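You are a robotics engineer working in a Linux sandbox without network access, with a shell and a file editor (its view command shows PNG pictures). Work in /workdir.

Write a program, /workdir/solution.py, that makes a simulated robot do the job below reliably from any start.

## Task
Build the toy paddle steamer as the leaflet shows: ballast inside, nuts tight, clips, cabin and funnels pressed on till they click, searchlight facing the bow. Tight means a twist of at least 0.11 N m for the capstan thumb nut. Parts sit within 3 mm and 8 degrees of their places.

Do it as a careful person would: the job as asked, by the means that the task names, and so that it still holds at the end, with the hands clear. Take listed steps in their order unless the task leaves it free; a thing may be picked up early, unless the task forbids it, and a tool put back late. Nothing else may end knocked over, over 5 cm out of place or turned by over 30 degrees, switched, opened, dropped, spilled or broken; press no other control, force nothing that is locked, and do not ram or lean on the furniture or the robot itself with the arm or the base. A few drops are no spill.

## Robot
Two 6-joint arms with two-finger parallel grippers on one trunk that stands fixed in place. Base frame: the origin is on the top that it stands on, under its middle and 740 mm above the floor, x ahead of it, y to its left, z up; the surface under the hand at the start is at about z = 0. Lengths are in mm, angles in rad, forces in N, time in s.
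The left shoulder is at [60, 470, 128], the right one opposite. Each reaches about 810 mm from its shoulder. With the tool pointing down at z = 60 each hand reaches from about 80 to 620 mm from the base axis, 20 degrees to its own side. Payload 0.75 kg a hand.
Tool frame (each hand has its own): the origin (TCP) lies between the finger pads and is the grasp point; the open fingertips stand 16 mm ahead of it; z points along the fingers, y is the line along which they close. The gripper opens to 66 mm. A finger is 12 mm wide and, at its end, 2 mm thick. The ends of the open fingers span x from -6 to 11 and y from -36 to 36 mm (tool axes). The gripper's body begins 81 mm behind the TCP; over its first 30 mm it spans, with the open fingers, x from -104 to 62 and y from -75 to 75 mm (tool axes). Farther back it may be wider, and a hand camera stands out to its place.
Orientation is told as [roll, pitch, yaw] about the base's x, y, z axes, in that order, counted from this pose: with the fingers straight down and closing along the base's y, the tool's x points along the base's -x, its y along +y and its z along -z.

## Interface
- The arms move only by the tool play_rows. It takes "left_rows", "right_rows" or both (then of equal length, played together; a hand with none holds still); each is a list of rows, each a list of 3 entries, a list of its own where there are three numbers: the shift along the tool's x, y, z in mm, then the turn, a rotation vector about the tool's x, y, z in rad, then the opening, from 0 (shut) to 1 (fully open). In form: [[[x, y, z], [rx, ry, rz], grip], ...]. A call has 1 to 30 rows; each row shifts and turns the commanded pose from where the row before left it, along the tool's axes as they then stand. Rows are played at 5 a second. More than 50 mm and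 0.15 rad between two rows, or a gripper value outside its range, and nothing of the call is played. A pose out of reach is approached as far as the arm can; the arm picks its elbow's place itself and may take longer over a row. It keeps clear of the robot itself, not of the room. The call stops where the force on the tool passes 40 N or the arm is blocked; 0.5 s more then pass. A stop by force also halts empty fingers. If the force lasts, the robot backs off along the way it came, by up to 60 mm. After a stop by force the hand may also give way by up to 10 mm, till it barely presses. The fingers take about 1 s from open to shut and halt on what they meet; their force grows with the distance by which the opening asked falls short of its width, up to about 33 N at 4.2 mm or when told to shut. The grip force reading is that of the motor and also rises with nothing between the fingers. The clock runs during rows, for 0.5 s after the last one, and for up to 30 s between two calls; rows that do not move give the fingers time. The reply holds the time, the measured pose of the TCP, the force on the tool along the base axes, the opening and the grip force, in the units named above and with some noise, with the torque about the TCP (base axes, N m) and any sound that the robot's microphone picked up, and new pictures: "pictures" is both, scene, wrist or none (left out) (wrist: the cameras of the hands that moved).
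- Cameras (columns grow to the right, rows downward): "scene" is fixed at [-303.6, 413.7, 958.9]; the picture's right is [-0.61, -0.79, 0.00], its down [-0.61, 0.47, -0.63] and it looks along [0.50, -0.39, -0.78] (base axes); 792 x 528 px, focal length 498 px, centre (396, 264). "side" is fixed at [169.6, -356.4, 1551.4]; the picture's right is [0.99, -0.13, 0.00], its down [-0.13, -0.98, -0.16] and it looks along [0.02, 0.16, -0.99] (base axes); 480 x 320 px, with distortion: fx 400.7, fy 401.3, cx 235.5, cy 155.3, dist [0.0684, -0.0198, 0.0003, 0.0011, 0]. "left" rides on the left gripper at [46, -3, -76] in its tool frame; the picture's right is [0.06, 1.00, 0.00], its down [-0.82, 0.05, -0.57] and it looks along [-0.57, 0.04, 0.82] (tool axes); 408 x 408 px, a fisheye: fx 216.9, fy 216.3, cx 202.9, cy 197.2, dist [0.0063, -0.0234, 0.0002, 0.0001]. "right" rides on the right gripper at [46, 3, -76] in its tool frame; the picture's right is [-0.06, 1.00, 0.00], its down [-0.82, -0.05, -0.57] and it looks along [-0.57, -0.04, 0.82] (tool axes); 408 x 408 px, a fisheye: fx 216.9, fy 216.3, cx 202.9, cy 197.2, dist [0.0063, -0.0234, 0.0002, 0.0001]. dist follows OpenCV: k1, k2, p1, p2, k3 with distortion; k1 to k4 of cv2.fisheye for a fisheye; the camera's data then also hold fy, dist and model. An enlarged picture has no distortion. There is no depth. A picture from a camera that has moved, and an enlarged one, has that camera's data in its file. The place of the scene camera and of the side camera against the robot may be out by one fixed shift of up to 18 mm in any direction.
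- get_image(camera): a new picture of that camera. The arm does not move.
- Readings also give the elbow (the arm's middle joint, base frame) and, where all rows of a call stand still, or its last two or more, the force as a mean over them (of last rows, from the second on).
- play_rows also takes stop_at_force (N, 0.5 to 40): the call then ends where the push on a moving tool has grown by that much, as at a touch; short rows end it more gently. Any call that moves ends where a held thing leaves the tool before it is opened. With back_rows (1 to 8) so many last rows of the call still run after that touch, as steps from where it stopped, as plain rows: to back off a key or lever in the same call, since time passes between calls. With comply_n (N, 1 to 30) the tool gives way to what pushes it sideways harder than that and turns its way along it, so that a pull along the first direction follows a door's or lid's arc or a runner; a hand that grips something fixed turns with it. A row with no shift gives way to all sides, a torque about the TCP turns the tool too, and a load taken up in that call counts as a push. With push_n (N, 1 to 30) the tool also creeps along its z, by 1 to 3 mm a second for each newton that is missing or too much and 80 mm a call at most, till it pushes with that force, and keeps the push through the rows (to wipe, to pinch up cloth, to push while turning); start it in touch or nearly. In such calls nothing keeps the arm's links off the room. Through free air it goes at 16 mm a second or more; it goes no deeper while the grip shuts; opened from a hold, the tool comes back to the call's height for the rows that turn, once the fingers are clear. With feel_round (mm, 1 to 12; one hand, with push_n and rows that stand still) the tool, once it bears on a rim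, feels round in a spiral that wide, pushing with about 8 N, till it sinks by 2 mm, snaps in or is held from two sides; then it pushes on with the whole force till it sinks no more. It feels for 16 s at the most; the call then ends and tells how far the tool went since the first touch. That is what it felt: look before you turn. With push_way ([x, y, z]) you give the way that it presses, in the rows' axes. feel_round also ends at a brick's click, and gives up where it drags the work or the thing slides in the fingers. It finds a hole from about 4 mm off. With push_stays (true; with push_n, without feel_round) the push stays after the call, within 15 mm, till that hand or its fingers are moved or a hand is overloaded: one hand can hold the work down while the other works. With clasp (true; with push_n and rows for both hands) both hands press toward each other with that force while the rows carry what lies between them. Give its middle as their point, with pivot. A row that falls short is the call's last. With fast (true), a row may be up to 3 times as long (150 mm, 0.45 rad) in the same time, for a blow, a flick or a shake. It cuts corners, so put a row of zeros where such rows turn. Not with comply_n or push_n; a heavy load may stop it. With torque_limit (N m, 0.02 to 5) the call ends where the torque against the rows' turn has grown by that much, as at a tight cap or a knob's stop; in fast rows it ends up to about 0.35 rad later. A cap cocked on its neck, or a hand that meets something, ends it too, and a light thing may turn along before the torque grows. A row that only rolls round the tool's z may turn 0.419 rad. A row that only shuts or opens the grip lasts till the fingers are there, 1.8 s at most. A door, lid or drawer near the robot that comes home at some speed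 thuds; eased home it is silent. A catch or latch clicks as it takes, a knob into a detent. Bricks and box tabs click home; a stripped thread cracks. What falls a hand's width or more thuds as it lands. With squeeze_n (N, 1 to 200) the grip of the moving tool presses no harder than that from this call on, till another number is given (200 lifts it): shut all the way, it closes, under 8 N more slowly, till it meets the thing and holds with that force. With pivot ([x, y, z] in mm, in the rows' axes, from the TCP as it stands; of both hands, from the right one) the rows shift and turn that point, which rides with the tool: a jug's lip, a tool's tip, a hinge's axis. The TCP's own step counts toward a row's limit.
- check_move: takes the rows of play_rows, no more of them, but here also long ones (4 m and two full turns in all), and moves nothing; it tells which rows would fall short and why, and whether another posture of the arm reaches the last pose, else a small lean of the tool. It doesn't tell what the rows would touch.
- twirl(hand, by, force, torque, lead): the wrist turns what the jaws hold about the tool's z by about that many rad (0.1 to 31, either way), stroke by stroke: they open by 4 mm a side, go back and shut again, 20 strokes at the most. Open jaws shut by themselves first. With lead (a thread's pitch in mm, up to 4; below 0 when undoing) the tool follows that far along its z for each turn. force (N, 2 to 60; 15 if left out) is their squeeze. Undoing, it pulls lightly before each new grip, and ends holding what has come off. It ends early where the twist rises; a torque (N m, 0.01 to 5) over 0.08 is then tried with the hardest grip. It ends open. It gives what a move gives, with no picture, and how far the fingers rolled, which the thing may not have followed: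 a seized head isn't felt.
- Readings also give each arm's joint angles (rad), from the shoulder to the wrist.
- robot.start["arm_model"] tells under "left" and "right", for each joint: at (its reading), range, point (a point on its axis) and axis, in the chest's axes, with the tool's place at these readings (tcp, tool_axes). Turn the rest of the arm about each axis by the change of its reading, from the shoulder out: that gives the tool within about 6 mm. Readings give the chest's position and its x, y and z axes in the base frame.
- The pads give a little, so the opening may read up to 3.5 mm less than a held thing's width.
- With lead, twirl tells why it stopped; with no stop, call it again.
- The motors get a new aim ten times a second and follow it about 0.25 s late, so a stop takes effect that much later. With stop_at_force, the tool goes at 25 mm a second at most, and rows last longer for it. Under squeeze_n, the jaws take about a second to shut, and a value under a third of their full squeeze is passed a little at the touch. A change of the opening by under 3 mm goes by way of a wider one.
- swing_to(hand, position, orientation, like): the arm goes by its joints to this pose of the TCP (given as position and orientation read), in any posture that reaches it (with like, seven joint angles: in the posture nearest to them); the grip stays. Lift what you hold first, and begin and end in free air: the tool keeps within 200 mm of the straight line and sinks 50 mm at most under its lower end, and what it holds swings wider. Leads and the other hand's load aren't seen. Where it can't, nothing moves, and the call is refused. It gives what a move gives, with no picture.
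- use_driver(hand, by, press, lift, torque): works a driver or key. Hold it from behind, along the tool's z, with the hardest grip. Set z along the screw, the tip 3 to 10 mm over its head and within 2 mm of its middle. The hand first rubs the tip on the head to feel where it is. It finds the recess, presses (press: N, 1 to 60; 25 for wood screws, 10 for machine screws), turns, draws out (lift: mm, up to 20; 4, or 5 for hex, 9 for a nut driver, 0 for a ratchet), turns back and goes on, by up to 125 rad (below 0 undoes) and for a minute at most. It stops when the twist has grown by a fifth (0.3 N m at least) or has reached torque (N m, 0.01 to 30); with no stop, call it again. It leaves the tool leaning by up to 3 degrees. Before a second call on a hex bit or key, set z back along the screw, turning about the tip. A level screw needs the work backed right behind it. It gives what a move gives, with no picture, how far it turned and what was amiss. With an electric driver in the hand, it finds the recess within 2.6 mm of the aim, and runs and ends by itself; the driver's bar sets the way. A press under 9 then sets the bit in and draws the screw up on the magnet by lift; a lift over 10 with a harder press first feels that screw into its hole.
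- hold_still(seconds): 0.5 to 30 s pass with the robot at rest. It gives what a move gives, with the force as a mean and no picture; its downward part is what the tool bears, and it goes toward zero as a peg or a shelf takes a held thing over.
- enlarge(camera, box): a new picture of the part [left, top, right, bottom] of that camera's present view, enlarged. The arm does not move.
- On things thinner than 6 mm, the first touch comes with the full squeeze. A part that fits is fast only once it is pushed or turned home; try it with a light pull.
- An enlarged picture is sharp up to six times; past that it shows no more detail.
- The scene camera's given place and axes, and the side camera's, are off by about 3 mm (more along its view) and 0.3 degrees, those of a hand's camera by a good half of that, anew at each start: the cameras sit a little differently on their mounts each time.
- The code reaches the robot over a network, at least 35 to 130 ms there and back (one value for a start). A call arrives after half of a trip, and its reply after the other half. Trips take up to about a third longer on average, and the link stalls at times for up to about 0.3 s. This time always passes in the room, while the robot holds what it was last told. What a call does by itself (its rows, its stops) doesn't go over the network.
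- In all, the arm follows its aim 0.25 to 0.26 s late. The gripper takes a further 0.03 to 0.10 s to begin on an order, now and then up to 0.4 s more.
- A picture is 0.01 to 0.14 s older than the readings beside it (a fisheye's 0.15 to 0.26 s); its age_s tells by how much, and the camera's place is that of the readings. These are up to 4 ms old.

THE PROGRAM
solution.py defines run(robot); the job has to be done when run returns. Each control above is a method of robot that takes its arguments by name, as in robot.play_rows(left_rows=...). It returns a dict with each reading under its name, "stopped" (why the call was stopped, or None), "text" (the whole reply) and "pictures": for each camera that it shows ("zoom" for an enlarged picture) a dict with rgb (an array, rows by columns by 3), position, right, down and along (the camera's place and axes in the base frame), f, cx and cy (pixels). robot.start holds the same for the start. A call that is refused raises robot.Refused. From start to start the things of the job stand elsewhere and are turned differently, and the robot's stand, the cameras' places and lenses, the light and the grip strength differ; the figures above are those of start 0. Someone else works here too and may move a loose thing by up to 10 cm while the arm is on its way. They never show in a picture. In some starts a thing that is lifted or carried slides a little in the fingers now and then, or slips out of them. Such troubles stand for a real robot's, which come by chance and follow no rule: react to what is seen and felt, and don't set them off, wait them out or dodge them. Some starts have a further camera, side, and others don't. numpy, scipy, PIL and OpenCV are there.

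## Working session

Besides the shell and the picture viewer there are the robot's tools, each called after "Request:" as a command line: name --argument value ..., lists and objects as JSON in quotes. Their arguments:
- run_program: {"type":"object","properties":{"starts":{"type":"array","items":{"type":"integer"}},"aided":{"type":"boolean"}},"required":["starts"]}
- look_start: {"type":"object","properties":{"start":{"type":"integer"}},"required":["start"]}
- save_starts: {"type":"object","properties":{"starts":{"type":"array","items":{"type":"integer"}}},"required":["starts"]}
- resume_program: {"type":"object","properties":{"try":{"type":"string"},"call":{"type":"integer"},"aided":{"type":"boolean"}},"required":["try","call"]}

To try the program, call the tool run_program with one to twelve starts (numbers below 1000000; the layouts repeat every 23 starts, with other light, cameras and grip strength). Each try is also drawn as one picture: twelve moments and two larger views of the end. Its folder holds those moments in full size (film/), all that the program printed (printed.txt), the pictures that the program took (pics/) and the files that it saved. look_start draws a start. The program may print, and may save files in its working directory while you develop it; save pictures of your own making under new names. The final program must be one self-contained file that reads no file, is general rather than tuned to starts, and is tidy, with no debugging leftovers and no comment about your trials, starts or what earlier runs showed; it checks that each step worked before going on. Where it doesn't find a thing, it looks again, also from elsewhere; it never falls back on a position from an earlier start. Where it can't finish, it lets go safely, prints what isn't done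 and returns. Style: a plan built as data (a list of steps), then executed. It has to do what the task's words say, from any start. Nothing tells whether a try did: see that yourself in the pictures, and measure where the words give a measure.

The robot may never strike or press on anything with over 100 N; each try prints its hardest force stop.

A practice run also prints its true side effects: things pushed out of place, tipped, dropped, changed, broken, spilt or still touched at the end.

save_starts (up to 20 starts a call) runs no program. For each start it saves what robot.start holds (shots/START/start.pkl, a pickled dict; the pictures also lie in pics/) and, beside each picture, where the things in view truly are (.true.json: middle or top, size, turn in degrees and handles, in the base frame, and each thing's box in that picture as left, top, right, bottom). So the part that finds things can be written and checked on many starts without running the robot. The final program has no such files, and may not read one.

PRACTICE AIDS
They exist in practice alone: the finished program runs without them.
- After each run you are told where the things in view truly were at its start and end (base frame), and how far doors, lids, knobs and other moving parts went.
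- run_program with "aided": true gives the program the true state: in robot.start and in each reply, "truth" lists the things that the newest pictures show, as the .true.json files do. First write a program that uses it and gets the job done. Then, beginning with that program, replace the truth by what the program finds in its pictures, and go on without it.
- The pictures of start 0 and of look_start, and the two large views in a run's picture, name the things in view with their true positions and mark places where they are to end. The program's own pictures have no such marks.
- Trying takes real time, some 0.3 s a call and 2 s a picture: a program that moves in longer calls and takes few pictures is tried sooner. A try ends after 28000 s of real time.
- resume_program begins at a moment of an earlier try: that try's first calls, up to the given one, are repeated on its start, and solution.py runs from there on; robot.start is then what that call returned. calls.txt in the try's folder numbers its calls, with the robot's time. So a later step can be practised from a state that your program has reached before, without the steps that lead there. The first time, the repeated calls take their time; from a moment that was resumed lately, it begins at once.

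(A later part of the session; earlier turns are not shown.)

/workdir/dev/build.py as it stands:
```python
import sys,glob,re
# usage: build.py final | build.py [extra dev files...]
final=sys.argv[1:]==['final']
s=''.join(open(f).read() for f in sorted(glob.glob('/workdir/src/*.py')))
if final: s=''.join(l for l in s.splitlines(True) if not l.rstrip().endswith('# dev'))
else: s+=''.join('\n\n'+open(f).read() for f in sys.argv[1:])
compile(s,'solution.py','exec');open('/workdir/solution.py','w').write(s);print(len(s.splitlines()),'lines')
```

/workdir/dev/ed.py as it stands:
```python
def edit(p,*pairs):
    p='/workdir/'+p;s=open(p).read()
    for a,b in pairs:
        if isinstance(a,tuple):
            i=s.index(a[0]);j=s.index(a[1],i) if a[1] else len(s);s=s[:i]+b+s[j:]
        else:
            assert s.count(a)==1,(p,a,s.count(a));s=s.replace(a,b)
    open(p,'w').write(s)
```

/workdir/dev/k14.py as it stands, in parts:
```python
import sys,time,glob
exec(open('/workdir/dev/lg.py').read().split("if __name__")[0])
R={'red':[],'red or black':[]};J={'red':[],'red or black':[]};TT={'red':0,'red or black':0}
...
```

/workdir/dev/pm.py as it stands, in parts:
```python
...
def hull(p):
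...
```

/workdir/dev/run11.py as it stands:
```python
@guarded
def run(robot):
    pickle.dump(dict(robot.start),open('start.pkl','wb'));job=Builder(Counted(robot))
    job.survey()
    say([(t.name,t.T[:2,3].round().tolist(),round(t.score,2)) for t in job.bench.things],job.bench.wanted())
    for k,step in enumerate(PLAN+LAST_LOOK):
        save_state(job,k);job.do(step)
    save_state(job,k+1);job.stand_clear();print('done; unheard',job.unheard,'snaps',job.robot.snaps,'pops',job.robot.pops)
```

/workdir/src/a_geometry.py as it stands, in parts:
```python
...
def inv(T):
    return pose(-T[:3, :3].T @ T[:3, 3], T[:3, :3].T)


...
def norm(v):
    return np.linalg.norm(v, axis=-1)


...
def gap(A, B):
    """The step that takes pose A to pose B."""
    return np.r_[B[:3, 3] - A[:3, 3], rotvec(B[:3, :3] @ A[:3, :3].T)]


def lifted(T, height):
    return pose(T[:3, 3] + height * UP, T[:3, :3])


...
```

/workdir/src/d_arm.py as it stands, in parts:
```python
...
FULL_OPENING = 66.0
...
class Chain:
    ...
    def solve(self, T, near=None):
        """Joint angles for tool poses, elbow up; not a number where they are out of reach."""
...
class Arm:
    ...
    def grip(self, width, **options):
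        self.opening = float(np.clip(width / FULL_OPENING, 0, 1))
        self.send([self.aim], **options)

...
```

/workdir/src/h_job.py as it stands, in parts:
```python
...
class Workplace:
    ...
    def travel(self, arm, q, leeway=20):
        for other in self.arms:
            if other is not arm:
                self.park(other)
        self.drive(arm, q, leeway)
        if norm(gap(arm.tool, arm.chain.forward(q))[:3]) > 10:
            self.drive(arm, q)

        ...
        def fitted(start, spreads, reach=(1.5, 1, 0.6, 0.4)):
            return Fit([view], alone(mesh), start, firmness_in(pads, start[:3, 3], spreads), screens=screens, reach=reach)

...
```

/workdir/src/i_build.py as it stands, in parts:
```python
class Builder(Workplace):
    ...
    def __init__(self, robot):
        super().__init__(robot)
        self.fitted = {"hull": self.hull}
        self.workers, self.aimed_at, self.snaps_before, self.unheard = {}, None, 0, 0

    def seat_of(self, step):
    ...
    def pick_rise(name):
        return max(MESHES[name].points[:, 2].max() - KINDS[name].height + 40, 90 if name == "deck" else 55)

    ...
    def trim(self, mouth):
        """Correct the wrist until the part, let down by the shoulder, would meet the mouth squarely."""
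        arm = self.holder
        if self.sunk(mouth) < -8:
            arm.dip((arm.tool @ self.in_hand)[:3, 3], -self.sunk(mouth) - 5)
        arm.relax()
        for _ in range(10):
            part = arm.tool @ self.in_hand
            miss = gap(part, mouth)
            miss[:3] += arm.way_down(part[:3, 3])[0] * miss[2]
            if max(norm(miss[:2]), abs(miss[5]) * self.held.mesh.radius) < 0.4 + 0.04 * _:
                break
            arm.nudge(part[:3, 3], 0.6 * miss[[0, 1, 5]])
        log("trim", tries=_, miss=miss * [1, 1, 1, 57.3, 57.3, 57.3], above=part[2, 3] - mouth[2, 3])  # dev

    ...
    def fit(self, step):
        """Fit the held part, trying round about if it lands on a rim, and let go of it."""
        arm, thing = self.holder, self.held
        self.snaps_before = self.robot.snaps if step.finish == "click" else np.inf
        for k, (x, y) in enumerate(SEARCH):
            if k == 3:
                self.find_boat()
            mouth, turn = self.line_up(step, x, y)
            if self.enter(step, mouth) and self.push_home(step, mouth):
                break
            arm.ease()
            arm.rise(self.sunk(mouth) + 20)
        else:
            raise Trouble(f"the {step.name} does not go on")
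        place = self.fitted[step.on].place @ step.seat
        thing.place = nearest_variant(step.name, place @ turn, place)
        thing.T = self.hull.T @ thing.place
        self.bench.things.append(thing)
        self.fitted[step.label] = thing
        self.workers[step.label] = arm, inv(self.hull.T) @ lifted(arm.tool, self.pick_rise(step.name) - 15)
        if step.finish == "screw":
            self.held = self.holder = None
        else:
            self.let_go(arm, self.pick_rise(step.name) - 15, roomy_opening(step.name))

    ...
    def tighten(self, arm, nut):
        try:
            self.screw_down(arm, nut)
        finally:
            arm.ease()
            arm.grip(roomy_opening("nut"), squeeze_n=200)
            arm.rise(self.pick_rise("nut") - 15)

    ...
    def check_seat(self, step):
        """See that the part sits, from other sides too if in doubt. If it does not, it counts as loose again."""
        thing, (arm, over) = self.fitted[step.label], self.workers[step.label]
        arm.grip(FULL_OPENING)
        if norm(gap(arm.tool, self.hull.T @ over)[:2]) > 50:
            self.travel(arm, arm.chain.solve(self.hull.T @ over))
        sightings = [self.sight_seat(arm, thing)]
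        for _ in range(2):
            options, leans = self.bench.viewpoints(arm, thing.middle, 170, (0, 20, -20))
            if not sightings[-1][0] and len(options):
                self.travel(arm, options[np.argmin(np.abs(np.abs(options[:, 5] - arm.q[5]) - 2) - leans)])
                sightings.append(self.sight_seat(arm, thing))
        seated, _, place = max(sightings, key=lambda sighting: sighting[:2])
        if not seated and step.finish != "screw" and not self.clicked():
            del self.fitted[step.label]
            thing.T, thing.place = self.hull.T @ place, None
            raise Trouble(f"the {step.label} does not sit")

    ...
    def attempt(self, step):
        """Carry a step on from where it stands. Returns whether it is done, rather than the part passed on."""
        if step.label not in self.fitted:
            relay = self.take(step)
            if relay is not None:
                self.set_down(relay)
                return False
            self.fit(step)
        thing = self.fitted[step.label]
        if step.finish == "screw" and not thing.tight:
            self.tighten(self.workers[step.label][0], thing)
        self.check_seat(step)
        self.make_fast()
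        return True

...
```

```bash
cd /workdir && python3 - <<'E'
import sys
sys.path.insert(0,'/workdir/dev')
from ed import edit
edit('src/i_build.py',
("""        self.workers, self.aimed_at, self.snaps_before, self.unheard = {}, None, 0, 0
""","""        self.workers, self.lookouts = {}, {}   # by label: the arm that fitted a part, and its posture when it first checked it
        self.aimed_at, self.snaps_before, self.unheard = None, 0, 0
"""),
("""        self.fitted[step.label] = thing
        self.workers[step.label] = arm, inv(self.hull.T) @ lifted(arm.tool, self.pick_rise(step.name) - 15)
""","""        self.fitted[step.label], self.workers[step.label] = thing, arm
        self.lookouts.pop(step.label, None)
"""),
("""        thing, (arm, over) = self.fitted[step.label], self.workers[step.label]
        arm.grip(FULL_OPENING)
        if norm(gap(arm.tool, self.hull.T @ over)[:2]) > 50:
            self.travel(arm, arm.chain.solve(self.hull.T @ over))
""","""        thing, arm = self.fitted[step.label], self.workers[step.label]
        lookout = self.lookouts.setdefault(step.label, arm.q)
        arm.grip(FULL_OPENING)
        if norm(arm.q - lookout) > 0.1:
            self.travel(arm, lookout)
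"""),
("self.tighten(self.workers[step.label][0], thing)","self.tighten(self.workers[step.label], thing)"),
("< 0.4 + 0.04 * _:","< 0.4 + 0.04 * k:"),
)
E
grep -n "0.04 \* k" -B6 -A4 src/i_build.py
```

```text
237-            arm.dip((arm.tool @ self.in_hand)[:3, 3], -self.sunk(mouth) - 5)
238-        arm.relax()
239-        for _ in range(10):
240-            part = arm.tool @ self.in_hand
241-            miss = gap(part, mouth)
242-            miss[:3] += arm.way_down(part[:3, 3])[0] * miss[2]
243:            if max(norm(miss[:2]), abs(miss[5]) * self.held.mesh.radius) < 0.4 + 0.04 * k:
244-                break
245-            arm.nudge(part[:3, 3], 0.6 * miss[[0, 1, 5]])
246-        log("trim", tries=_, miss=miss * [1, 1, 1, 57.3, 57.3, 57.3], above=part[2, 3] - mouth[2, 3])  # dev
247-
```

```bash
cd /workdir && sed -i '239s/for _ in range(10)/for k in range(10)/;246s/tries=_/tries=k/' src/i_build.py && sed -n 236,246p src/i_build.py && python3 dev/build.py dev/logs.py dev/run11.py && tar czf bak/src_031.tgz src dev
```

```text
        if self.sunk(mouth) < -8:
            arm.dip((arm.tool @ self.in_hand)[:3, 3], -self.sunk(mouth) - 5)
        arm.relax()
        for k in range(10):
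            part = arm.tool @ self.in_hand
            miss = gap(part, mouth)
            miss[:3] += arm.way_down(part[:3, 3])[0] * miss[2]
            if max(norm(miss[:2]), abs(miss[5]) * self.held.mesh.radius) < 0.4 + 0.04 * k:
                break
            arm.nudge(part[:3, 3], 0.6 * miss[[0, 1, 5]])
        log("trim", tries=k, miss=miss * [1, 1, 1, 57.3, 57.3, 57.3], above=part[2, 3] - mouth[2, 3])  # dev
2616 lines
```

Request:
run_program --starts '[82,86,87,88,89,90,91,92,93,94,95,96]'

```text
start 82: the program ran to its end; ended at 1640 s after 1060 calls; force stops 0; side effects: none; picture: runs/031_start82/film.png
truly, at the start (base frame, mm): toy boat hull middle [334.0, 94.0, 29.0], turned 1.0 degrees; ballast weight middle [169.0, 265.0, 8.0], turned 64.0 degrees; paddle wheel middle [232.0, 498.0, 33.0], turned -60.0 degrees; boat deck middle [429.0, 431.0, 15.0], turned -88.0 degrees; life ring middle [250.0, -167.0, 15.0], turned -90.0 degrees; life ring middle [250.0, -231.0, 15.0], turned -90.0 degrees; wheelhouse middle [417.0, -283.0, 18.0], turned 163.0 degrees; wheelhouse roof middle [564.0, -293.0, 11.0], turned 165.0 degrees; searchlight middle [539.0, -390.0, 16.0], turned 169.0 degrees; funnel crown middle [343.0, -258.0, 11.0], turned 137.0 degrees; funnel crown middle [473.0, -172.0, 11.0], turned 134.0 degrees; mast middle [390.0, -359.0, 56.0], turned -90.0 degrees; lookout basket middle [318.0, -114.0, 7.0], turned 143.0 degrees; pennant middle [105.0, -131.0, 9.0], turned -46.0 degrees; bearing clip middle [294.0, 393.0, 12.0], turned 55.0 degrees; bearing clip middle [611.0, 334.0, 8.0], turned 122.0 degrees
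truly, at the end (base frame, mm): toy boat hull middle [330.0, 98.0, 29.0], turned -1.0 degrees; ballast weight middle [346.0, 97.0, 16.0], turned -2.0 degrees; paddle wheel middle [196.0, 101.0, 36.0], turned -2.0 degrees; boat deck middle [370.0, 97.0, 51.0], turned -2.0 degrees; life ring middle [262.0, 135.0, 48.0], turned 107.0 degrees; life ring middle [260.0, 65.0, 48.0], turned 57.0 degrees; wheelhouse middle [313.0, 99.0, 92.0], turned -1.0 degrees; wheelhouse roof middle [313.0, 99.0, 111.0], turned 179.0 degrees; searchlight middle [313.0, 100.0, 127.0], turned -2.0 degrees; funnel crown middle [376.0, 80.0, 151.0], turned 5.0 degrees; funnel crown middle [377.0, 114.0, 151.0], turned -159.0 degrees; mast middle [477.0, 94.0, 96.0], turned -61.0 degrees; lookout basket middle [477.0, 94.0, 101.0], turned 155.0 degrees; pennant middle [465.0, 95.0, 134.0], turned -2.0 degrees; bearing clip middle [196.0, 148.0, 40.0], turned -1.0 degrees; bearing clip middle [194.0, 54.0, 40.0], turned -1.0 degrees
done; unheard -1 snaps 6 pops 0
cpu 63 mem 248

start 86: the program ran to its end; ended at 1546 s after 1008 calls; force stops 0; side effects: none; picture: runs/031_start86/film.png
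truly, at the start (base frame, mm): toy boat hull middle [277.0, 36.0, 29.0], turned -94.0 degrees; ballast weight middle [112.0, 140.0, 8.0], turned -51.0 degrees; paddle wheel middle [257.0, 453.0, 33.0], turned -85.0 degrees; boat deck middle [416.0, 391.0, 15.0], turned -85.0 degrees; life ring middle [250.0, -217.0, 15.0], turned -90.0 degrees; life ring middle [250.0, -281.0, 15.0], turned -90.0 degrees; wheelhouse middle [372.0, -349.0, 18.0], turned 21.0 degrees; wheelhouse roof middle [491.0, -511.0, 11.0], turned 118.0 degrees; searchlight middle [170.0, -160.0, 16.0], turned 156.0 degrees; funnel crown middle [303.0, -278.0, 14.0], turned 101.0 degrees; funnel crown middle [542.0, -206.0, 7.0], turned -117.0 degrees; mast middle [390.0, -409.0, 56.0], turned -90.0 degrees; lookout basket middle [454.0, -418.0, 11.0], turned -165.0 degrees; pennant middle [241.0, -350.0, 13.0], turned -31.0 degrees; bearing clip middle [540.0, 382.0, 8.0], turned 109.0 degrees; bearing clip middle [218.0, 335.0, 12.0], turned -85.0 degrees
truly, at the end (base frame, mm): toy boat hull middle [281.0, 33.0, 29.0], turned -92.0 degrees; ballast weight middle [280.0, 18.0, 16.0], turned -92.0 degrees; paddle wheel middle [286.0, 168.0, 36.0], turned -92.0 degrees; boat deck middle [280.0, -6.0, 51.0], turned -92.0 degrees; life ring middle [249.0, 104.0, 48.0], turned 113.0 degrees; life ring middle [318.0, 101.0, 48.0], turned 133.0 degrees; wheelhouse middle [281.0, 51.0, 92.0], turned 178.0 degrees; wheelhouse roof middle [282.0, 51.0, 111.0], turned -91.0 degrees; searchlight middle [282.0, 51.0, 127.0], turned -91.0 degrees; funnel crown middle [296.0, -13.0, 151.0], turned -145.0 degrees; funnel crown middle [263.0, -12.0, 151.0], turned -160.0 degrees; mast middle [275.0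, -113.0, 96.0], turned -48.0 degrees; lookout basket middle [275.0, -113.0, 101.0], turned 128.0 degrees; pennant middle [276.0, -101.0, 134.0], turned -92.0 degrees; bearing clip middle [333.0, 167.0, 40.0], turned 89.0 degrees; bearing clip middle [239.0, 170.0, 40.0], turned -90.0 degrees
done; unheard 0 snaps 5 pops 0
cpu 62 mem 241

start 87: the program ran to its end; ended at 2053 s after 1340 calls; force stops 0; side effects: none; picture: runs/031_start87/film.png
truly, at the start (base frame, mm): toy boat hull middle [350.0, 21.0, 29.0], turned -87.0 degrees; ballast weight middle [342.0, 421.0, 12.0], turned -79.0 degrees; paddle wheel middle [102.0, 271.0, 29.0], turned -165.0 degrees; boat deck middle [440.0, 363.0, 15.0], turned -90.0 degrees; life ring middle [250.0, -217.0, 15.0], turned -90.0 degrees; life ring middle [250.0, -281.0, 15.0], turned -90.0 degrees; wheelhouse middle [486.0, -128.0, 14.0], turned -68.0 degrees; wheelhouse roof middle [558.0, -302.0, 11.0], turned -37.0 degrees; searchlight middle [585.0, -411.0, 16.0], turned 102.0 degrees; funnel crown middle [450.0, -70.0, 7.0], turned 107.0 degrees; funnel crown middle [190.0, -13.0, 7.0], turned 66.0 degrees; mast middle [390.0, -409.0, 56.0], turned -90.0 degrees; lookout basket middle [93.0, -212.0, 7.0], turned 46.0 degrees; pennant middle [160.0, -313.0, 9.0], turned 22.0 degrees; bearing clip middle [464.0, 173.0, 8.0], turned -31.0 degrees; bearing clip middle [445.0, 95.0, 8.0], turned -74.0 degrees
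truly, at the end (base frame, mm): toy boat hull middle [356.0, 24.0, 29.0], turned -88.0 degrees; ballast weight middle [357.0, 9.0, 16.0], turned -89.0 degrees; paddle wheel middle [352.0, 159.0, 36.0], turned -88.0 degrees; boat deck middle [358.0, -15.0, 51.0], turned -88.0 degrees; life ring middle [319.0, 93.0, 48.0], turned 117.0 degrees; life ring middle [389.0, 95.0, 48.0], turned 122.0 degrees; wheelhouse middle [355.0, 42.0, 92.0], turned 2.0 degrees; wheelhouse roof middle [355.0, 42.0, 111.0], turned 2.0 degrees; searchlight middle [355.0, 42.0, 127.0], turned -88.0 degrees; funnel crown middle [341.0, -22.0, 151.0], turned -6.0 degrees; funnel crown middle [375.0, -21.0, 151.0], turned 24.0 degrees; mast middle [361.0, -122.0, 96.0], turned -59.0 degrees; lookout basket middle [361.0, -122.0, 101.0], turned 2.0 degrees; pennant middle [361.0, -110.0, 134.0], turned -89.0 degrees; bearing clip middle [399.0, 160.0, 40.0], turned 91.0 degrees; bearing clip middle [305.0, 157.0, 40.0], turned -87.0 degrees
done; unheard 1 snaps 7 pops 3
cpu 67 mem 284

start 88: the program ran to its end; ended at 1869 s after 1171 calls; force stops 0; side effects: none; picture: runs/031_start88/film.png
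truly, at the start (base frame, mm): toy boat hull middle [328.0, -81.0, 29.0], turned -81.0 degrees; ballast weight middle [122.0, 28.0, 8.0], turned 29.0 degrees; paddle wheel middle [245.0, 184.0, 33.0], turned -2.0 degrees; boat deck middle [440.0, 263.0, 15.0], turned -90.0 degrees; life ring middle [250.0, -317.0, 15.0], turned -90.0 degrees; life ring middle [250.0, -381.0, 15.0], turned -90.0 degrees; wheelhouse middle [606.0, -411.0, 14.0], turned 76.0 degrees; wheelhouse roof middle [392.0, -648.0, 11.0], turned -146.0 degrees; searchlight middle [117.0, -610.0, 16.0], turned 98.0 degrees; funnel crown middle [488.0, -3.0, 7.0], turned 75.0 degrees; funnel crown middle [303.0, -434.0, 11.0], turned -153.0 degrees; mast middle [390.0, -509.0, 56.0], turned -90.0 degrees; lookout basket middle [479.0, -573.0, 7.0], turned 19.0 degrees; pennant middle [632.0, -346.0, 9.0], turned 125.0 degrees; bearing clip middle [228.0, 280.0, 12.0], turned 83.0 degrees; bearing clip middle [155.0, 207.0, 8.0], turned 19.0 degrees
truly, at the end (base frame, mm): toy boat hull middle [323.0, -85.0, 29.0], turned -87.0 degrees; ballast weight middle [323.0, -100.0, 16.0], turned 92.0 degrees; paddle wheel middle [316.0, 49.0, 36.0], turned -87.0 degrees; boat deck middle [324.0, -125.0, 51.0], turned -87.0 degrees; life ring middle [284.0, -18.0, 48.0], turned -50.0 degrees; life ring middle [354.0, -15.0, 48.0], turned -111.0 degrees; wheelhouse middle [321.0, -68.0, 92.0], turned -177.0 degrees; wheelhouse roof middle [322.0, -68.0, 111.0], turned -177.0 degrees; searchlight middle [322.0, -67.0, 127.0], turned -88.0 degrees; funnel crown middle [308.0, -133.0, 151.0], turned 70.0 degrees; funnel crown middle [342.0, -131.0, 151.0], turned -109.0 degrees; mast middle [329.0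, -232.0, 96.0], turned -32.0 degrees; lookout basket middle [330.0, -231.0, 101.0], turned 117.0 degrees; pennant middle [329.0, -219.0, 134.0], turned -87.0 degrees; bearing clip middle [269.0, 47.0, 40.0], turned 93.0 degrees; bearing clip middle [363.0, 52.0, 40.0], turned 94.0 degrees
done; unheard 0 snaps 5 pops 0
cpu 80 mem 278

start 89: the program ran to its end; ended at 1875 s after 1222 calls; force stops 0; side effects: none; picture: runs/031_start89/film.png
truly, at the start (base frame, mm): toy boat hull middle [275.0, 75.0, 29.0], turned -90.0 degrees; ballast weight middle [-9.0, 285.0, 8.0], turned -81.0 degrees; paddle wheel middle [139.0, 153.0, 29.0], turned 155.0 degrees; boat deck middle [386.0, 431.0, 15.0], turned -90.0 degrees; life ring middle [200.0, -167.0, 15.0], turned -90.0 degrees; life ring middle [200.0, -231.0, 15.0], turned -90.0 degrees; wheelhouse middle [506.0, -214.0, 14.0], turned -157.0 degrees; wheelhouse roof middle [244.0, -337.0, 15.0], turned 97.0 degrees; searchlight middle [173.0, -370.0, 20.0], turned -46.0 degrees; funnel crown middle [437.0, 37.0, 7.0], turned 120.0 degrees; funnel crown middle [373.0, 17.0, 7.0], turned -104.0 degrees; mast middle [340.0, -359.0, 56.0], turned -90.0 degrees; lookout basket middle [102.0, -187.0, 7.0], turned 115.0 degrees; pennant middle [216.0, -431.0, 9.0], turned -175.0 degrees; bearing clip middle [94.0, 244.0, 8.0], turned -16.0 degrees; bearing clip middle [47.0, 296.0, 8.0], turned -36.0 degrees
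truly, at the end (base frame, mm): toy boat hull middle [279.0, 75.0, 29.0], turned -96.0 degrees; ballast weight middle [278.0, 60.0, 16.0], turned -97.0 degrees; paddle wheel middle [295.0, 209.0, 36.0], turned 84.0 degrees; boat deck middle [275.0, 37.0, 51.0], turned -97.0 degrees; life ring middle [322.0, 141.0, 48.0], turned 54.0 degrees; life ring middle [253.0, 149.0, 48.0], turned 128.0 degrees; wheelhouse middle [281.0, 94.0, 92.0], turned -96.0 degrees; wheelhouse roof middle [280.0, 94.0, 111.0], turned -96.0 degrees; searchlight middle [280.0, 95.0, 127.0], turned -96.0 degrees; funnel crown middle [257.0, 32.0, 151.0], turned 104.0 degrees; funnel crown middle [291.0, 28.0, 151.0], turned -178.0 degrees; mast middle [262.0, -69.0, 96.0], turned -37.0 degrees; lookout basket middle [262.0, -69.0, 101.0], turned 105.0 degrees; pennant middle [264.0, -57.0, 134.0], turned -97.0 degrees; bearing clip middle [341.0, 204.0, 40.0], turned 85.0 degrees; bearing clip middle [248.0, 215.0, 40.0], turned 84.0 degrees
done; unheard 0 snaps 9 pops 4
cpu 82 mem 248

start 90: the program ran to its end; ended at 1698 s after 1081 calls; force stops 0; side effects: none; picture: runs/031_start90/film.png
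truly, at the start (base frame, mm): toy boat hull middle [284.0, 22.0, 29.0], turned 179.0 degrees; ballast weight middle [294.0, 181.0, 12.0], turned 111.0 degrees; paddle wheel middle [237.0, 338.0, 33.0], turned -90.0 degrees; boat deck middle [390.0, 263.0, 15.0], turned -90.0 degrees; life ring middle [200.0, -317.0, 15.0], turned -90.0 degrees; life ring middle [200.0, -381.0, 15.0], turned -90.0 degrees; wheelhouse middle [328.0, -598.0, 14.0], turned 76.0 degrees; wheelhouse roof middle [554.0, -357.0, 11.0], turned -132.0 degrees; searchlight middle [247.0, -485.0, 20.0], turned 39.0 degrees; funnel crown middle [489.0, -325.0, 7.0], turned -71.0 degrees; funnel crown middle [369.0, -449.0, 11.0], turned 118.0 degrees; mast middle [340.0, -509.0, 56.0], turned -90.0 degrees; lookout basket middle [77.0, -308.0, 7.0], turned -152.0 degrees; pennant middle [282.0, -201.0, 9.0], turned -68.0 degrees; bearing clip middle [228.0, 254.0, 12.0], turned 65.0 degrees; bearing clip middle [269.0, -89.0, 8.0], turned -28.0 degrees
truly, at the end (base frame, mm): toy boat hull middle [287.0, 27.0, 29.0], turned 169.0 degrees; ballast weight middle [272.0, 29.0, 16.0], turned 169.0 degrees; paddle wheel middle [420.0, 3.0, 36.0], turned 169.0 degrees; boat deck middle [249.0, 34.0, 51.0], turned 169.0 degrees; life ring middle [363.0, 48.0, 48.0], turned 109.0 degrees; life ring middle [350.0, -21.0, 48.0], turned -130.0 degrees; wheelhouse middle [306.0, 24.0, 92.0], turned 169.0 degrees; wheelhouse roof middle [306.0, 24.0, 111.0], turned 169.0 degrees; searchlight middle [306.0, 24.0, 127.0], turned 170.0 degrees; funnel crown middle [240.0, 19.0, 151.0], turned -93.0 degrees; funnel crown middle [246.0, 52.0, 151.0], turned -138.0 degrees; mast middle [144.0, 54.0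, 96.0], turned -11.0 degrees; lookout basket middle [145.0, 54.0, 101.0], turned 45.0 degrees; pennant middle [156.0, 52.0, 134.0], turned 169.0 degrees; bearing clip middle [428.0, 48.0, 40.0], turned 170.0 degrees; bearing clip middle [411.0, -44.0, 40.0], turned -11.0 degrees
done; unheard 0 snaps 5 pops 0
cpu 68 mem 270

start 91: the program ran to its end; ended at 2035 s after 1191 calls; force stops 0; side effects: none; picture: runs/031_start91/film.png
truly, at the start (base frame, mm): toy boat hull middle [326.0, -38.0, 29.0], turned -90.0 degrees; ballast weight middle [310.0, 317.0, 12.0], turned -2.0 degrees; paddle wheel middle [167.0, 299.0, 29.0], turned -117.0 degrees; boat deck middle [440.0, 313.0, 15.0], turned -90.0 degrees; life ring middle [250.0, -267.0, 15.0], turned -90.0 degrees; life ring middle [250.0, -331.0, 15.0], turned -90.0 degrees; wheelhouse middle [521.0, -586.0, 14.0], turned 131.0 degrees; wheelhouse roof middle [314.0, -564.0, 11.0], turned 133.0 degrees; searchlight middle [92.0, -345.0, 16.0], turned -105.0 degrees; funnel crown middle [156.0, -12.0, 7.0], turned 148.0 degrees; funnel crown middle [216.0, 12.0, 7.0], turned 97.0 degrees; mast middle [390.0, -459.0, 56.0], turned -90.0 degrees; lookout basket middle [452.0, -550.0, 7.0], turned 166.0 degrees; pennant middle [566.0, -416.0, 9.0], turned -124.0 degrees; bearing clip middle [219.0, 136.0, 8.0], turned 81.0 degrees; bearing clip middle [196.0, -125.0, 8.0], turned -163.0 degrees
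truly, at the end (base frame, mm): toy boat hull middle [325.0, -31.0, 29.0], turned -89.0 degrees; ballast weight middle [324.0, -46.0, 16.0], turned -89.0 degrees; paddle wheel middle [322.0, 104.0, 36.0], turned -89.0 degrees; boat deck middle [325.0, -69.0, 51.0], turned -89.0 degrees; life ring middle [359.0, 40.0, 48.0], turned 134.0 degrees; life ring middle [289.0, 39.0, 48.0], turned -28.0 degrees; wheelhouse middle [521.0, -586.0, 14.0], turned 131.0 degrees; wheelhouse roof middle [314.0, -564.0, 11.0], turned 133.0 degrees; searchlight middle [92.0, -345.0, 16.0], turned -105.0 degrees; funnel crown middle [156.0, -12.0, 7.0], turned 148.0 degrees; funnel crown middle [216.0, 12.0, 7.0], turned 97.0 degrees; mast middle [392.0, -446.0, 56.0], turned -97.0 degrees; lookout basket middle [452.0, -550.0, 7.0], turned 166.0 degrees; pennant middle [566.0, -416.0, 9.0], turned -124.0 degrees; bearing clip middle [370.0, 105.0, 40.0], turned 93.0 degrees; bearing clip middle [276.0, 104.0, 40.0], turned -88.0 degrees
FAILED Trouble('the bow nut cannot be brought to its place (no grip on the nut has room)') (2499, 'do')
cpu 111 mem 254

start 92: the program ran to its end; ended at 1777 s after 1147 calls; force stops 0; side effects: none; picture: runs/031_start92/film.png
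truly, at the start (base frame, mm): toy boat hull middle [275.0, -75.0, 29.0], turned -90.0 degrees; ballast weight middle [410.0, 42.0, 8.0], turned 124.0 degrees; paddle wheel middle [270.0, 329.0, 33.0], turned 33.0 degrees; boat deck middle [390.0, 263.0, 15.0], turned -90.0 degrees; life ring middle [200.0, -317.0, 15.0], turned -90.0 degrees; life ring middle [200.0, -381.0, 15.0], turned -90.0 degrees; wheelhouse middle [400.0, -594.0, 14.0], turned -145.0 degrees; wheelhouse roof middle [249.0, -512.0, 15.0], turned 83.0 degrees; searchlight middle [131.0, -44.0, 16.0], turned 170.0 degrees; funnel crown middle [522.0, -451.0, 7.0], turned -162.0 degrees; funnel crown middle [383.0, -176.0, 7.0], turned -23.0 degrees; mast middle [340.0, -509.0, 56.0], turned -90.0 degrees; lookout basket middle [540.0, -507.0, 7.0], turned 8.0 degrees; pennant middle [279.0, -422.0, 13.0], turned 176.0 degrees; bearing clip middle [297.0, 175.0, 12.0], turned 65.0 degrees; bearing clip middle [72.0, 133.0, 8.0], turned -103.0 degrees
truly, at the end (base frame, mm): toy boat hull middle [283.0, -66.0, 29.0], turned -93.0 degrees; ballast weight middle [282.0, -82.0, 16.0], turned 87.0 degrees; paddle wheel middle [290.0, 68.0, 36.0], turned -93.0 degrees; boat deck middle [281.0, -105.0, 51.0], turned -93.0 degrees; life ring middle [252.0, 6.0, 48.0], turned -48.0 degrees; life ring middle [322.0, 2.0, 48.0], turned -33.0 degrees; wheelhouse middle [285.0, -48.0, 92.0], turned -3.0 degrees; wheelhouse roof middle [285.0, -49.0, 111.0], turned 177.0 degrees; searchlight middle [284.0, -49.0, 127.0], turned -94.0 degrees; funnel crown middle [264.0, -111.0, 151.0], turned 94.0 degrees; funnel crown middle [298.0, -113.0, 151.0], turned -10.0 degrees; mast middle [275.0, -211.0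, 96.0], turned -20.0 degrees; lookout basket middle [275.0, -212.0, 101.0], turned 94.0 degrees; pennant middle [276.0, -199.0, 134.0], turned -94.0 degrees; bearing clip middle [337.0, 66.0, 40.0], turned 89.0 degrees; bearing clip middle [243.0, 71.0, 40.0], turned -91.0 degrees
done; unheard 0 snaps 6 pops 1
cpu 76 mem 298

start 93: the program ran to its end; ended at 1466 s after 969 calls; force stops 0; side effects: none; picture: runs/031_start93/film.png
truly, at the start (base frame, mm): toy boat hull middle [318.0, 21.0, 29.0], turned -89.0 degrees; ballast weight middle [264.0, 302.0, 12.0], turned 160.0 degrees; paddle wheel middle [116.0, 178.0, 29.0], turned -149.0 degrees; boat deck middle [440.0, 363.0, 15.0], turned -90.0 degrees; life ring middle [250.0, -217.0, 15.0], turned -90.0 degrees; life ring middle [250.0, -281.0, 15.0], turned -90.0 degrees; wheelhouse middle [427.0, -112.0, 14.0], turned -125.0 degrees; wheelhouse roof middle [456.0, -389.0, 15.0], turned -54.0 degrees; searchlight middle [560.0, -273.0, 16.0], turned 15.0 degrees; funnel crown middle [428.0, 19.0, 7.0], turned 174.0 degrees; funnel crown middle [147.0, -117.0, 7.0], turned -54.0 degrees; mast middle [390.0, -409.0, 56.0], turned -90.0 degrees; lookout basket middle [560.0, -428.0, 7.0], turned -95.0 degrees; pennant middle [86.0, -217.0, 9.0], turned -82.0 degrees; bearing clip middle [112.0, -18.0, 8.0], turned -36.0 degrees; bearing clip middle [577.0, 307.0, 8.0], turned -71.0 degrees
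truly, at the end (base frame, mm): toy boat hull middle [324.0, 19.0, 29.0], turned -90.0 degrees; ballast weight middle [324.0, 4.0, 16.0], turned 89.0 degrees; paddle wheel middle [325.0, 154.0, 36.0], turned -90.0 degrees; boat deck middle [324.0, -20.0, 51.0], turned -90.0 degrees; life ring middle [290.0, 89.0, 48.0], turned 132.0 degrees; life ring middle [359.0, 89.0, 48.0], turned 152.0 degrees; wheelhouse middle [324.0, 37.0, 92.0], turned 90.0 degrees; wheelhouse roof middle [324.0, 38.0, 111.0], turned 180.0 degrees; searchlight middle [324.0, 37.0, 127.0], turned -90.0 degrees; funnel crown middle [307.0, -27.0, 151.0], turned -97.0 degrees; funnel crown middle [341.0, -27.0, 151.0], turned -53.0 degrees; mast middle [323.0, -127.0, 96.0], turned -53.0 degrees; lookout basket middle [324.0, -127.0, 101.0], turned 12.0 degrees; pennant middle [323.0, -115.0, 134.0], turned -90.0 degrees; bearing clip middle [278.0, 155.0, 40.0], turned 90.0 degrees; bearing clip middle [372.0, 154.0, 40.0], turned -89.0 degrees
done; unheard 0 snaps 5 pops 0
cpu 56 mem 292

start 94: the program ran to its end; ended at 1594 s after 1061 calls; force stops 0; side effects: none; picture: runs/031_start94/film.png
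truly, at the start (base frame, mm): toy boat hull middle [342.0, 37.0, 29.0], turned -85.0 degrees; ballast weight middle [119.0, 199.0, 8.0], turned -45.0 degrees; paddle wheel middle [324.0, 327.0, 33.0], turned -155.0 degrees; boat deck middle [440.0, 363.0, 15.0], turned -90.0 degrees; life ring middle [250.0, -217.0, 15.0], turned -90.0 degrees; life ring middle [250.0, -281.0, 15.0], turned -90.0 degrees; wheelhouse middle [484.0, -113.0, 14.0], turned 69.0 degrees; wheelhouse roof middle [596.0, -255.0, 11.0], turned -35.0 degrees; searchlight middle [394.0, -324.0, 20.0], turned 40.0 degrees; funnel crown middle [471.0, -382.0, 11.0], turned 25.0 degrees; funnel crown middle [191.0, -60.0, 7.0], turned 31.0 degrees; mast middle [390.0, -409.0, 56.0], turned -90.0 degrees; lookout basket middle [614.0, -328.0, 7.0], turned 137.0 degrees; pennant middle [359.0, -497.0, 9.0], turned -169.0 degrees; bearing clip middle [71.0, 302.0, 8.0], turned 153.0 degrees; bearing clip middle [288.0, 501.0, 10.0], turned -97.0 degrees
truly, at the end (base frame, mm): toy boat hull middle [332.0, 48.0, 29.0], turned -82.0 degrees; ballast weight middle [334.0, 33.0, 16.0], turned -82.0 degrees; paddle wheel middle [314.0, 182.0, 36.0], turned 98.0 degrees; boat deck middle [337.0, 10.0, 51.0], turned -82.0 degrees; life ring middle [287.0, 113.0, 48.0], turned 122.0 degrees; life ring middle [357.0, 123.0, 48.0], turned 108.0 degrees; wheelhouse middle [329.0, 67.0, 92.0], turned 98.0 degrees; wheelhouse roof middle [328.0, 67.0, 111.0], turned 8.0 degrees; searchlight middle [328.0, 67.0, 127.0], turned -82.0 degrees; funnel crown middle [321.0, 1.0, 151.0], turned -75.0 degrees; funnel crown middle [354.0, 5.0, 151.0], turned -15.0 degrees; mast middle [351.0, -96.0, 96.0],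 turned -49.0 degrees; lookout basket middle [351.0, -96.0, 101.0], turned -169.0 degrees; pennant middle [350.0, -84.0, 134.0], turned -83.0 degrees; bearing clip middle [267.0, 175.0, 40.0], turned -80.0 degrees; bearing clip middle [360.0, 188.0, 40.0], turned -82.0 degrees
done; unheard 0 snaps 6 pops 1
cpu 60 mem 249

start 95: the program ran to its end; ended at 1664 s after 1103 calls; force stops 0; side effects: none; picture: runs/031_start95/film.png
truly, at the start (base frame, mm): toy boat hull middle [340.0, 12.0, 29.0], turned -90.0 degrees; ballast weight middle [461.0, 160.0, 8.0], turned 114.0 degrees; paddle wheel middle [303.0, 464.0, 33.0], turned -28.0 degrees; boat deck middle [424.0, 384.0, 15.0], turned -87.0 degrees; life ring middle [250.0, -217.0, 15.0], turned -90.0 degrees; life ring middle [250.0, -281.0, 15.0], turned -90.0 degrees; wheelhouse middle [434.0, -392.0, 18.0], turned 75.0 degrees; wheelhouse roof middle [659.0, -301.0, 11.0], turned -70.0 degrees; searchlight middle [76.0, -301.0, 16.0], turned -171.0 degrees; funnel crown middle [172.0, 28.0, 7.0], turned -159.0 degrees; funnel crown middle [186.0, -331.0, 7.0], turned 48.0 degrees; mast middle [390.0, -409.0, 56.0], turned -90.0 degrees; lookout basket middle [134.0, -247.0, 7.0], turned -45.0 degrees; pennant middle [493.0, -414.0, 13.0], turned 115.0 degrees; bearing clip middle [328.0, 219.0, 8.0], turned 179.0 degrees; bearing clip middle [217.0, 418.0, 12.0], turned -141.0 degrees
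truly, at the end (base frame, mm): toy boat hull middle [339.0, 21.0, 29.0], turned -88.0 degrees; ballast weight middle [339.0, 7.0, 16.0], turned 92.0 degrees; paddle wheel middle [333.0, 156.0, 36.0], turned -88.0 degrees; boat deck middle [340.0, -18.0, 51.0], turned -87.0 degrees; life ring middle [301.0, 89.0, 48.0], turned 113.0 degrees; life ring middle [370.0, 93.0, 48.0], turned 92.0 degrees; wheelhouse middle [337.0, 40.0, 92.0], turned 2.0 degrees; wheelhouse roof middle [338.0, 40.0, 111.0], turned 92.0 degrees; searchlight middle [338.0, 41.0, 127.0], turned -89.0 degrees; funnel crown middle [357.0, -24.0, 151.0], turned 38.0 degrees; funnel crown middle [323.0, -26.0, 151.0], turned -170.0 degrees; mast middle [345.0, -124.0, 96.0], turned -57.0 degrees; lookout basket middle [345.0, -125.0, 101.0], turned -110.0 degrees; pennant middle [345.0, -112.0, 134.0], turned -89.0 degrees; bearing clip middle [380.0, 158.0, 40.0], turned -87.0 degrees; bearing clip middle [286.0, 155.0, 40.0], turned -87.0 degrees
done; unheard 0 snaps 6 pops 1
cpu 67 mem 295

start 96: the program ran to its end; ended at 1854 s after 1215 calls; force stops 0; side effects: none; picture: runs/031_start96/film.png
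truly, at the start (base frame, mm): toy boat hull middle [269.0, -32.0, 29.0], turned -89.0 degrees; ballast weight middle [113.0, 257.0, 8.0], turned -174.0 degrees; paddle wheel middle [237.0, 388.0, 33.0], turned -90.0 degrees; boat deck middle [390.0, 313.0, 15.0], turned -90.0 degrees; life ring middle [200.0, -267.0, 15.0], turned -90.0 degrees; life ring middle [200.0, -331.0, 15.0], turned -90.0 degrees; wheelhouse middle [581.0, -370.0, 14.0], turned 54.0 degrees; wheelhouse roof middle [32.0, -313.0, 11.0], turned -4.0 degrees; searchlight middle [484.0, -415.0, 16.0], turned -70.0 degrees; funnel crown middle [430.0, -405.0, 11.0], turned -65.0 degrees; funnel crown middle [599.0, -305.0, 7.0], turned -24.0 degrees; mast middle [340.0, -459.0, 56.0], turned -90.0 degrees; lookout basket middle [140.0, -174.0, 7.0], turned 146.0 degrees; pennant middle [259.0, -538.0, 9.0], turned 118.0 degrees; bearing clip middle [270.0, 307.0, 12.0], turned -12.0 degrees; bearing clip middle [398.0, -106.0, 8.0], turned -40.0 degrees
truly, at the end (base frame, mm): toy boat hull middle [261.0, -26.0, 29.0], turned -91.0 degrees; ballast weight middle [260.0, -41.0, 16.0], turned 89.0 degrees; paddle wheel middle [263.0, 109.0, 36.0], turned -91.0 degrees; boat deck middle [260.0, -65.0, 51.0], turned -91.0 degrees; life ring middle [227.0, 45.0, 48.0], turned -67.0 degrees; life ring middle [297.0, 44.0, 48.0], turned -57.0 degrees; wheelhouse middle [261.0, -8.0, 92.0], turned -91.0 degrees; wheelhouse roof middle [261.0, -8.0, 111.0], turned 179.0 degrees; searchlight middle [261.0, -7.0, 127.0], turned -91.0 degrees; funnel crown middle [277.0, -72.0, 151.0], turned -8.0 degrees; funnel crown middle [243.0, -71.0, 151.0], turned -24.0 degrees; mast middle [257.0, -172.0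, 96.0], turned -31.0 degrees; lookout basket middle [258.0, -172.0, 101.0], turned 126.0 degrees; pennant middle [258.0, -160.0, 134.0], turned -92.0 degrees; bearing clip middle [310.0, 108.0, 40.0], turned 91.0 degrees; bearing clip middle [216.0, 110.0, 40.0], turned -91.0 degrees
done; unheard 0 snaps 5 pops 0
cpu 69 mem 235
```

```bash
cd /workdir; awk '/== step 8/,0' runs/031_start91/log.txt | grep -v "^  File\|^    " | cut -c1-210 | head -120
```

```text
== step 8 bow nut call 503 t 776 cpu 37
#207 t784 c521 inspect side=left point=[335.0,425.0,0.0]
#208 t787 c523 inspect side=left point=[541.96,389.59,0.0]
#209 t790 c525 inspect side=left point=[410.0,205.0,0.0]
#210 t793 c527 inspect side=left point=[354.65,-1.14,0.0]
#211 t796 c529 inspect side=left point=[174.58,120.27,0.0]
#212 t803 c532 inspect side=right point=[150.0,-110.0,0.0]
#213 t806 c534 inspect side=right point=[300.85,-260.85,0.0]
#214 t809 c536 inspect side=right point=[490.87,-360.47,0.0]
#215 t812 c538 inspect side=right point=[347.56,-507.5,0.0]
#216 t816 c540 inspect side=right point=[567.72,-538.7,0.0]
#217 t820 c542 inspect side=right point=[641.74,-335.57,0.0]
#218 t823 c544 inspect side=right point=[457.09,-161.19,0.0]
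#219 t828 c546 inspect side=right point=[59.27,-267.41,0.0]
#220 t838 c549 inspect side=left point=[21.6,221.16,0.0]
#221 t841 c551 inspect side=left point=[194.41,308.78,0.0]
#222 t845 c553 inspect side=left point=[473.72,539.01,0.0]
#223 t848 c555 inspect side=left point=[644.86,511.27,0.0]
#224 t851 c557 inspect side=left point=[636.32,285.36,0.0]
#225 t854 c559 inspect side=left point=[492.77,49.49,0.0]
#226 t862 c562 inspect side=right point=[217.74,-393.8,0.0]
#227 t866 c564 inspect side=right point=[190.1,-583.96,0.0]
#228 t874 c567 inspect side=right point=[-16.01,-117.99,0.0]
#229 t889 c572 inspect side=left point=[22.84,65.37,0.0]
#230 t894 c574 inspect side=left point=[231.95,531.12,0.0]
#231 t900 c576 inspect side=left point=[-10.87,354.95,0.0]
#232 t904 c578 inspect side=left point=[296.1,186.72,0.0]
#233 t911 c581 inspect side=right point=[288.73,-107.56,0.0]
#234 t914 c583 inspect side=right point=[196.55,4.38,0.0]
#235 t918 c585 inspect side=right point=[-45.41,-343.46,0.0]
#236 t924 c587 inspect side=right point=[423.97,-609.53,0.0]
#237 t928 c589 inspect side=right point=[675.93,-538.74,0.0]
#238 t931 c591 inspect side=right point=[583.71,-233.57,0.0]
#239 t934 c593 inspect side=right point=[357.26,-378.15,0.0]
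#240 t937 c595 inspect side=right point=[179.92,-249.44,0.0]
#241 t944 c599 inspect side=left point=[408.18,316.07,0.0]
#242 t948 c601 inspect side=left point=[522.83,226.83,0.0]
#243 t954 c603 inspect side=left point=[351.76,565.65,0.0]
#244 t958 c605 inspect side=left point=[678.5,396.5,0.0]
#245 t958 c605 plan name=nut cost=0.0 lean=0.0 yaw=30.0 side=right at=[249.18,-271.48,3.08] relay=None
#246 t967 c608 locate name=nut score=0.51 moved=[-5.17,0.18,-1.58,-0.12,-0.07,0.0]
#247 t967 c608 plan name=nut cost=0.0 lean=0.0 yaw=45.0 side=right at=[244.01,-271.3,1.5] relay=None
#248 t969 c610 locate name=nut score=0.55 moved=[-0.74,-0.17,-2.24,0.0,0.0,0.0]
#249 t973 c613 close name=nut score=0.49 moved=[0.89,0.38,-11.68,-0.01,0.02,0.02]
#250 t978 c616 grip name=nut width=21.0 miss=[-0.23,-0.21,3.34,0.01,-0.01,0.0] shift=[0.18,0.11,0.09,0.0,-0.0,0.0]
   STOPPED play_rows stopped in row 6 (right hand): the held thing left the tool; the commanded pose is now the measured one [('right_position', [244.1, -257.9, 137.7]), ('right_force', [3.0, 3.3, 1.2]), ('righ
#251 t981 c618 trouble what=Lost('the nut slipped out of the fingers')
#252 t990 c625 inspect side=right point=[244.83,-266.88,0.0]
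#253 t997 c643 inspect side=right point=[335.0,-450.0,0.0]
#254 t1000 c645 inspect side=right point=[541.96,-414.59,0.0]
#255 t1003 c647 inspect side=right point=[415.0,-230.0,0.0]
#256 t1008 c649 inspect side=right point=[359.65,-23.86,0.0]
#257 t1011 c651 inspect side=right point=[174.45,-135.33,0.0]
#258 t1021 c655 inspect side=left point=[160.0,95.0,0.0]
#259 t1024 c657 inspect side=left point=[320.43,240.37,0.0]
#260 t1026 c659 inspect side=left point=[495.69,365.5,0.0]
#261 t1029 c661 inspect side=left point=[321.74,471.99,0.0]
#262 t1032 c663 inspect side=left point=[124.41,289.52,0.0]
#263 t1035 c665 inspect side=left point=[-5.09,169.0,0.0]
#264 t1043 c668 inspect side=right point=[9.02,-183.92,0.0]
#265 t1046 c670 inspect side=right point=[193.37,-313.05,0.0]
#266 t1049 c672 inspect side=right point=[218.84,-571.04,0.0]
#267 t1052 c674 inspect side=right point=[468.37,-574.88,0.0]
#268 t1056 c676 inspect side=right point=[639.98,-552.19,0.0]
#269 t1059 c678 inspect side=right point=[624.38,-285.92,0.0]
#270 t1071 c682 inspect side=left point=[460.28,118.15,0.0]
#271 t1075 c684 inspect side=left point=[609.97,496.34,0.0]
#272 t1078 c686 inspect side=left point=[635.87,298.17,0.0]
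#273 t1081 c688 inspect side=left point=[456.6,541.19,0.0]
#274 t1087 c690 inspect side=left point=[204.91,533.08,0.0]
#275 t1094 c692 inspect side=left point=[-26.76,338.48,0.0]
#276 t1104 c696 inspect side=right point=[56.9,-25.17,0.0]
#277 t1108 c698 inspect side=right point=[-1.51,-329.98,0.0]
#278 t1112 c700 inspect side=right point=[495.11,-77.59,0.0]
#279 t1114 c702 inspect side=right point=[297.73,-189.75,0.0]
#280 t1123 c706 inspect side=left point=[292.24,84.26,0.0]
#281 t1127 c708 inspect side=left point=[235.16,374.16,0.0]
#282 t1132 c711 inspect side=left point=[487.23,240.74,0.0]
#283 t1135 c713 inspect side=left point=[368.78,355.12,0.0]
#284 t1143 c717 inspect side=right point=[218.92,-22.38,0.0]
#285 t1147 c719 inspect side=right point=[378.4,-340.5,0.0]
#286 t1153 c721 inspect side=right point=[674.1,-416.12,0.0]
#287 t1156 c723 inspect side=right point=[343.18,-603.18,0.0]
#288 t1159 c725 inspect side=right point=[203.57,-440.54,0.0]
#289 t1167 c728 inspect side=right point=[-55.15,-66.76,0.0]
#290 t1186 c734 inspect side=left point=[-49.55,56.82,0.0]
#291 t1186 c734 plan name=nut cost=10.69 lean=20.0 yaw=45.0 side=left at=[28.18,70.4,-1.32] relay=[100.0,30.0,0.0]
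#292 t1201 c737 locate name=nut score=0.32 moved=[-0.47,0.57,0.28,0.0,0.03,0.0]
#293 t1201 c737 trouble what=Missing('the nut is not where it was')
#294 t1203 c739 inspect side=left point=[27.79,70.37,0.0]
#295 t1211 c757 inspect side=left point=[335.0,425.0,0.0]
#296 t1214 c759 inspect side=left point=[542.1,394.63,0.0]
#297 t1217 c761 inspect side=left point=[410.0,205.0,0.0]
#298 t1220 c763 inspect side=left point=[354.65,-1.14,0.0]
#299 t1222 c765 inspect side=left point=[174.58,120.27,0.0]
#300 t1231 c768 inspect side=right point=[150.0,-110.0,0.0]
#301 t1234 c770 inspect side=right point=[300.85,-260.85,0.0]
#302 t1236 c772 inspect side=right point=[485.79,-370.47,0.0]
#303 t1240 c774 inspect side=right point=[332.45,-507.28,0.0]
#304 t1244 c776 inspect side=right point=[563.43,-543.37,0.0]
#305 t1248 c778 inspect side=right point=[636.5,-329.81,0.0]
#306 t1251 c780 inspect side=right point=[459.81,-166.95,0.0]
#307 t1257 c783 inspect side=right point=[59.27,-267.41,0.0]
#308 t1266 c786 inspect side=left point=[21.6,221.16,0.0]
#309 t1269 c788 inspect side=left point=[194.41,308.78,0.0]
#310 t1272 c790 inspect side=left point=[233.57,531.75,0.0]
#311 t1277 c793 inspect side=left point=[468.28,541.34,0.0]
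#312 t1280 c795 inspect side=left point=[643.72,513.36,0.0]
#313 t1282 c797 inspect side=left point=[632.93,284.9,0.0]
#314 t1285 c799 inspect side=left point=[492.77,49.49,0.0]
#315 t1303 c804 inspect side=right point=[-13.47,-113.28,0.0]
#316 t1306 c806 inspect side=right point=[210.44,-384.49,0.0]
#317 t1310 c808 inspect side=right point=[180.56,-585.12,0.0]
#318 t1314 c810 inspect side=right point=[419.8,-598.66,0.0]
#319 t1324 c813 inspect side=right point=[673.93,-511.16,0.0]
#320 t1329 c815 inspect side=right point=[296.28,-117.35,0.0]
#321 t1332 c817 inspect side=right point=[31.14,60.52,0.0]
#322 t1341 c820 inspect side=left point=[-10.87,354.95,0.0]
#323 t1345 c822 inspect side=left point=[296.1,186.72,0.0]
#324 t1348 c824 inspect side=left point=[423.04,313.17,0.0]
```

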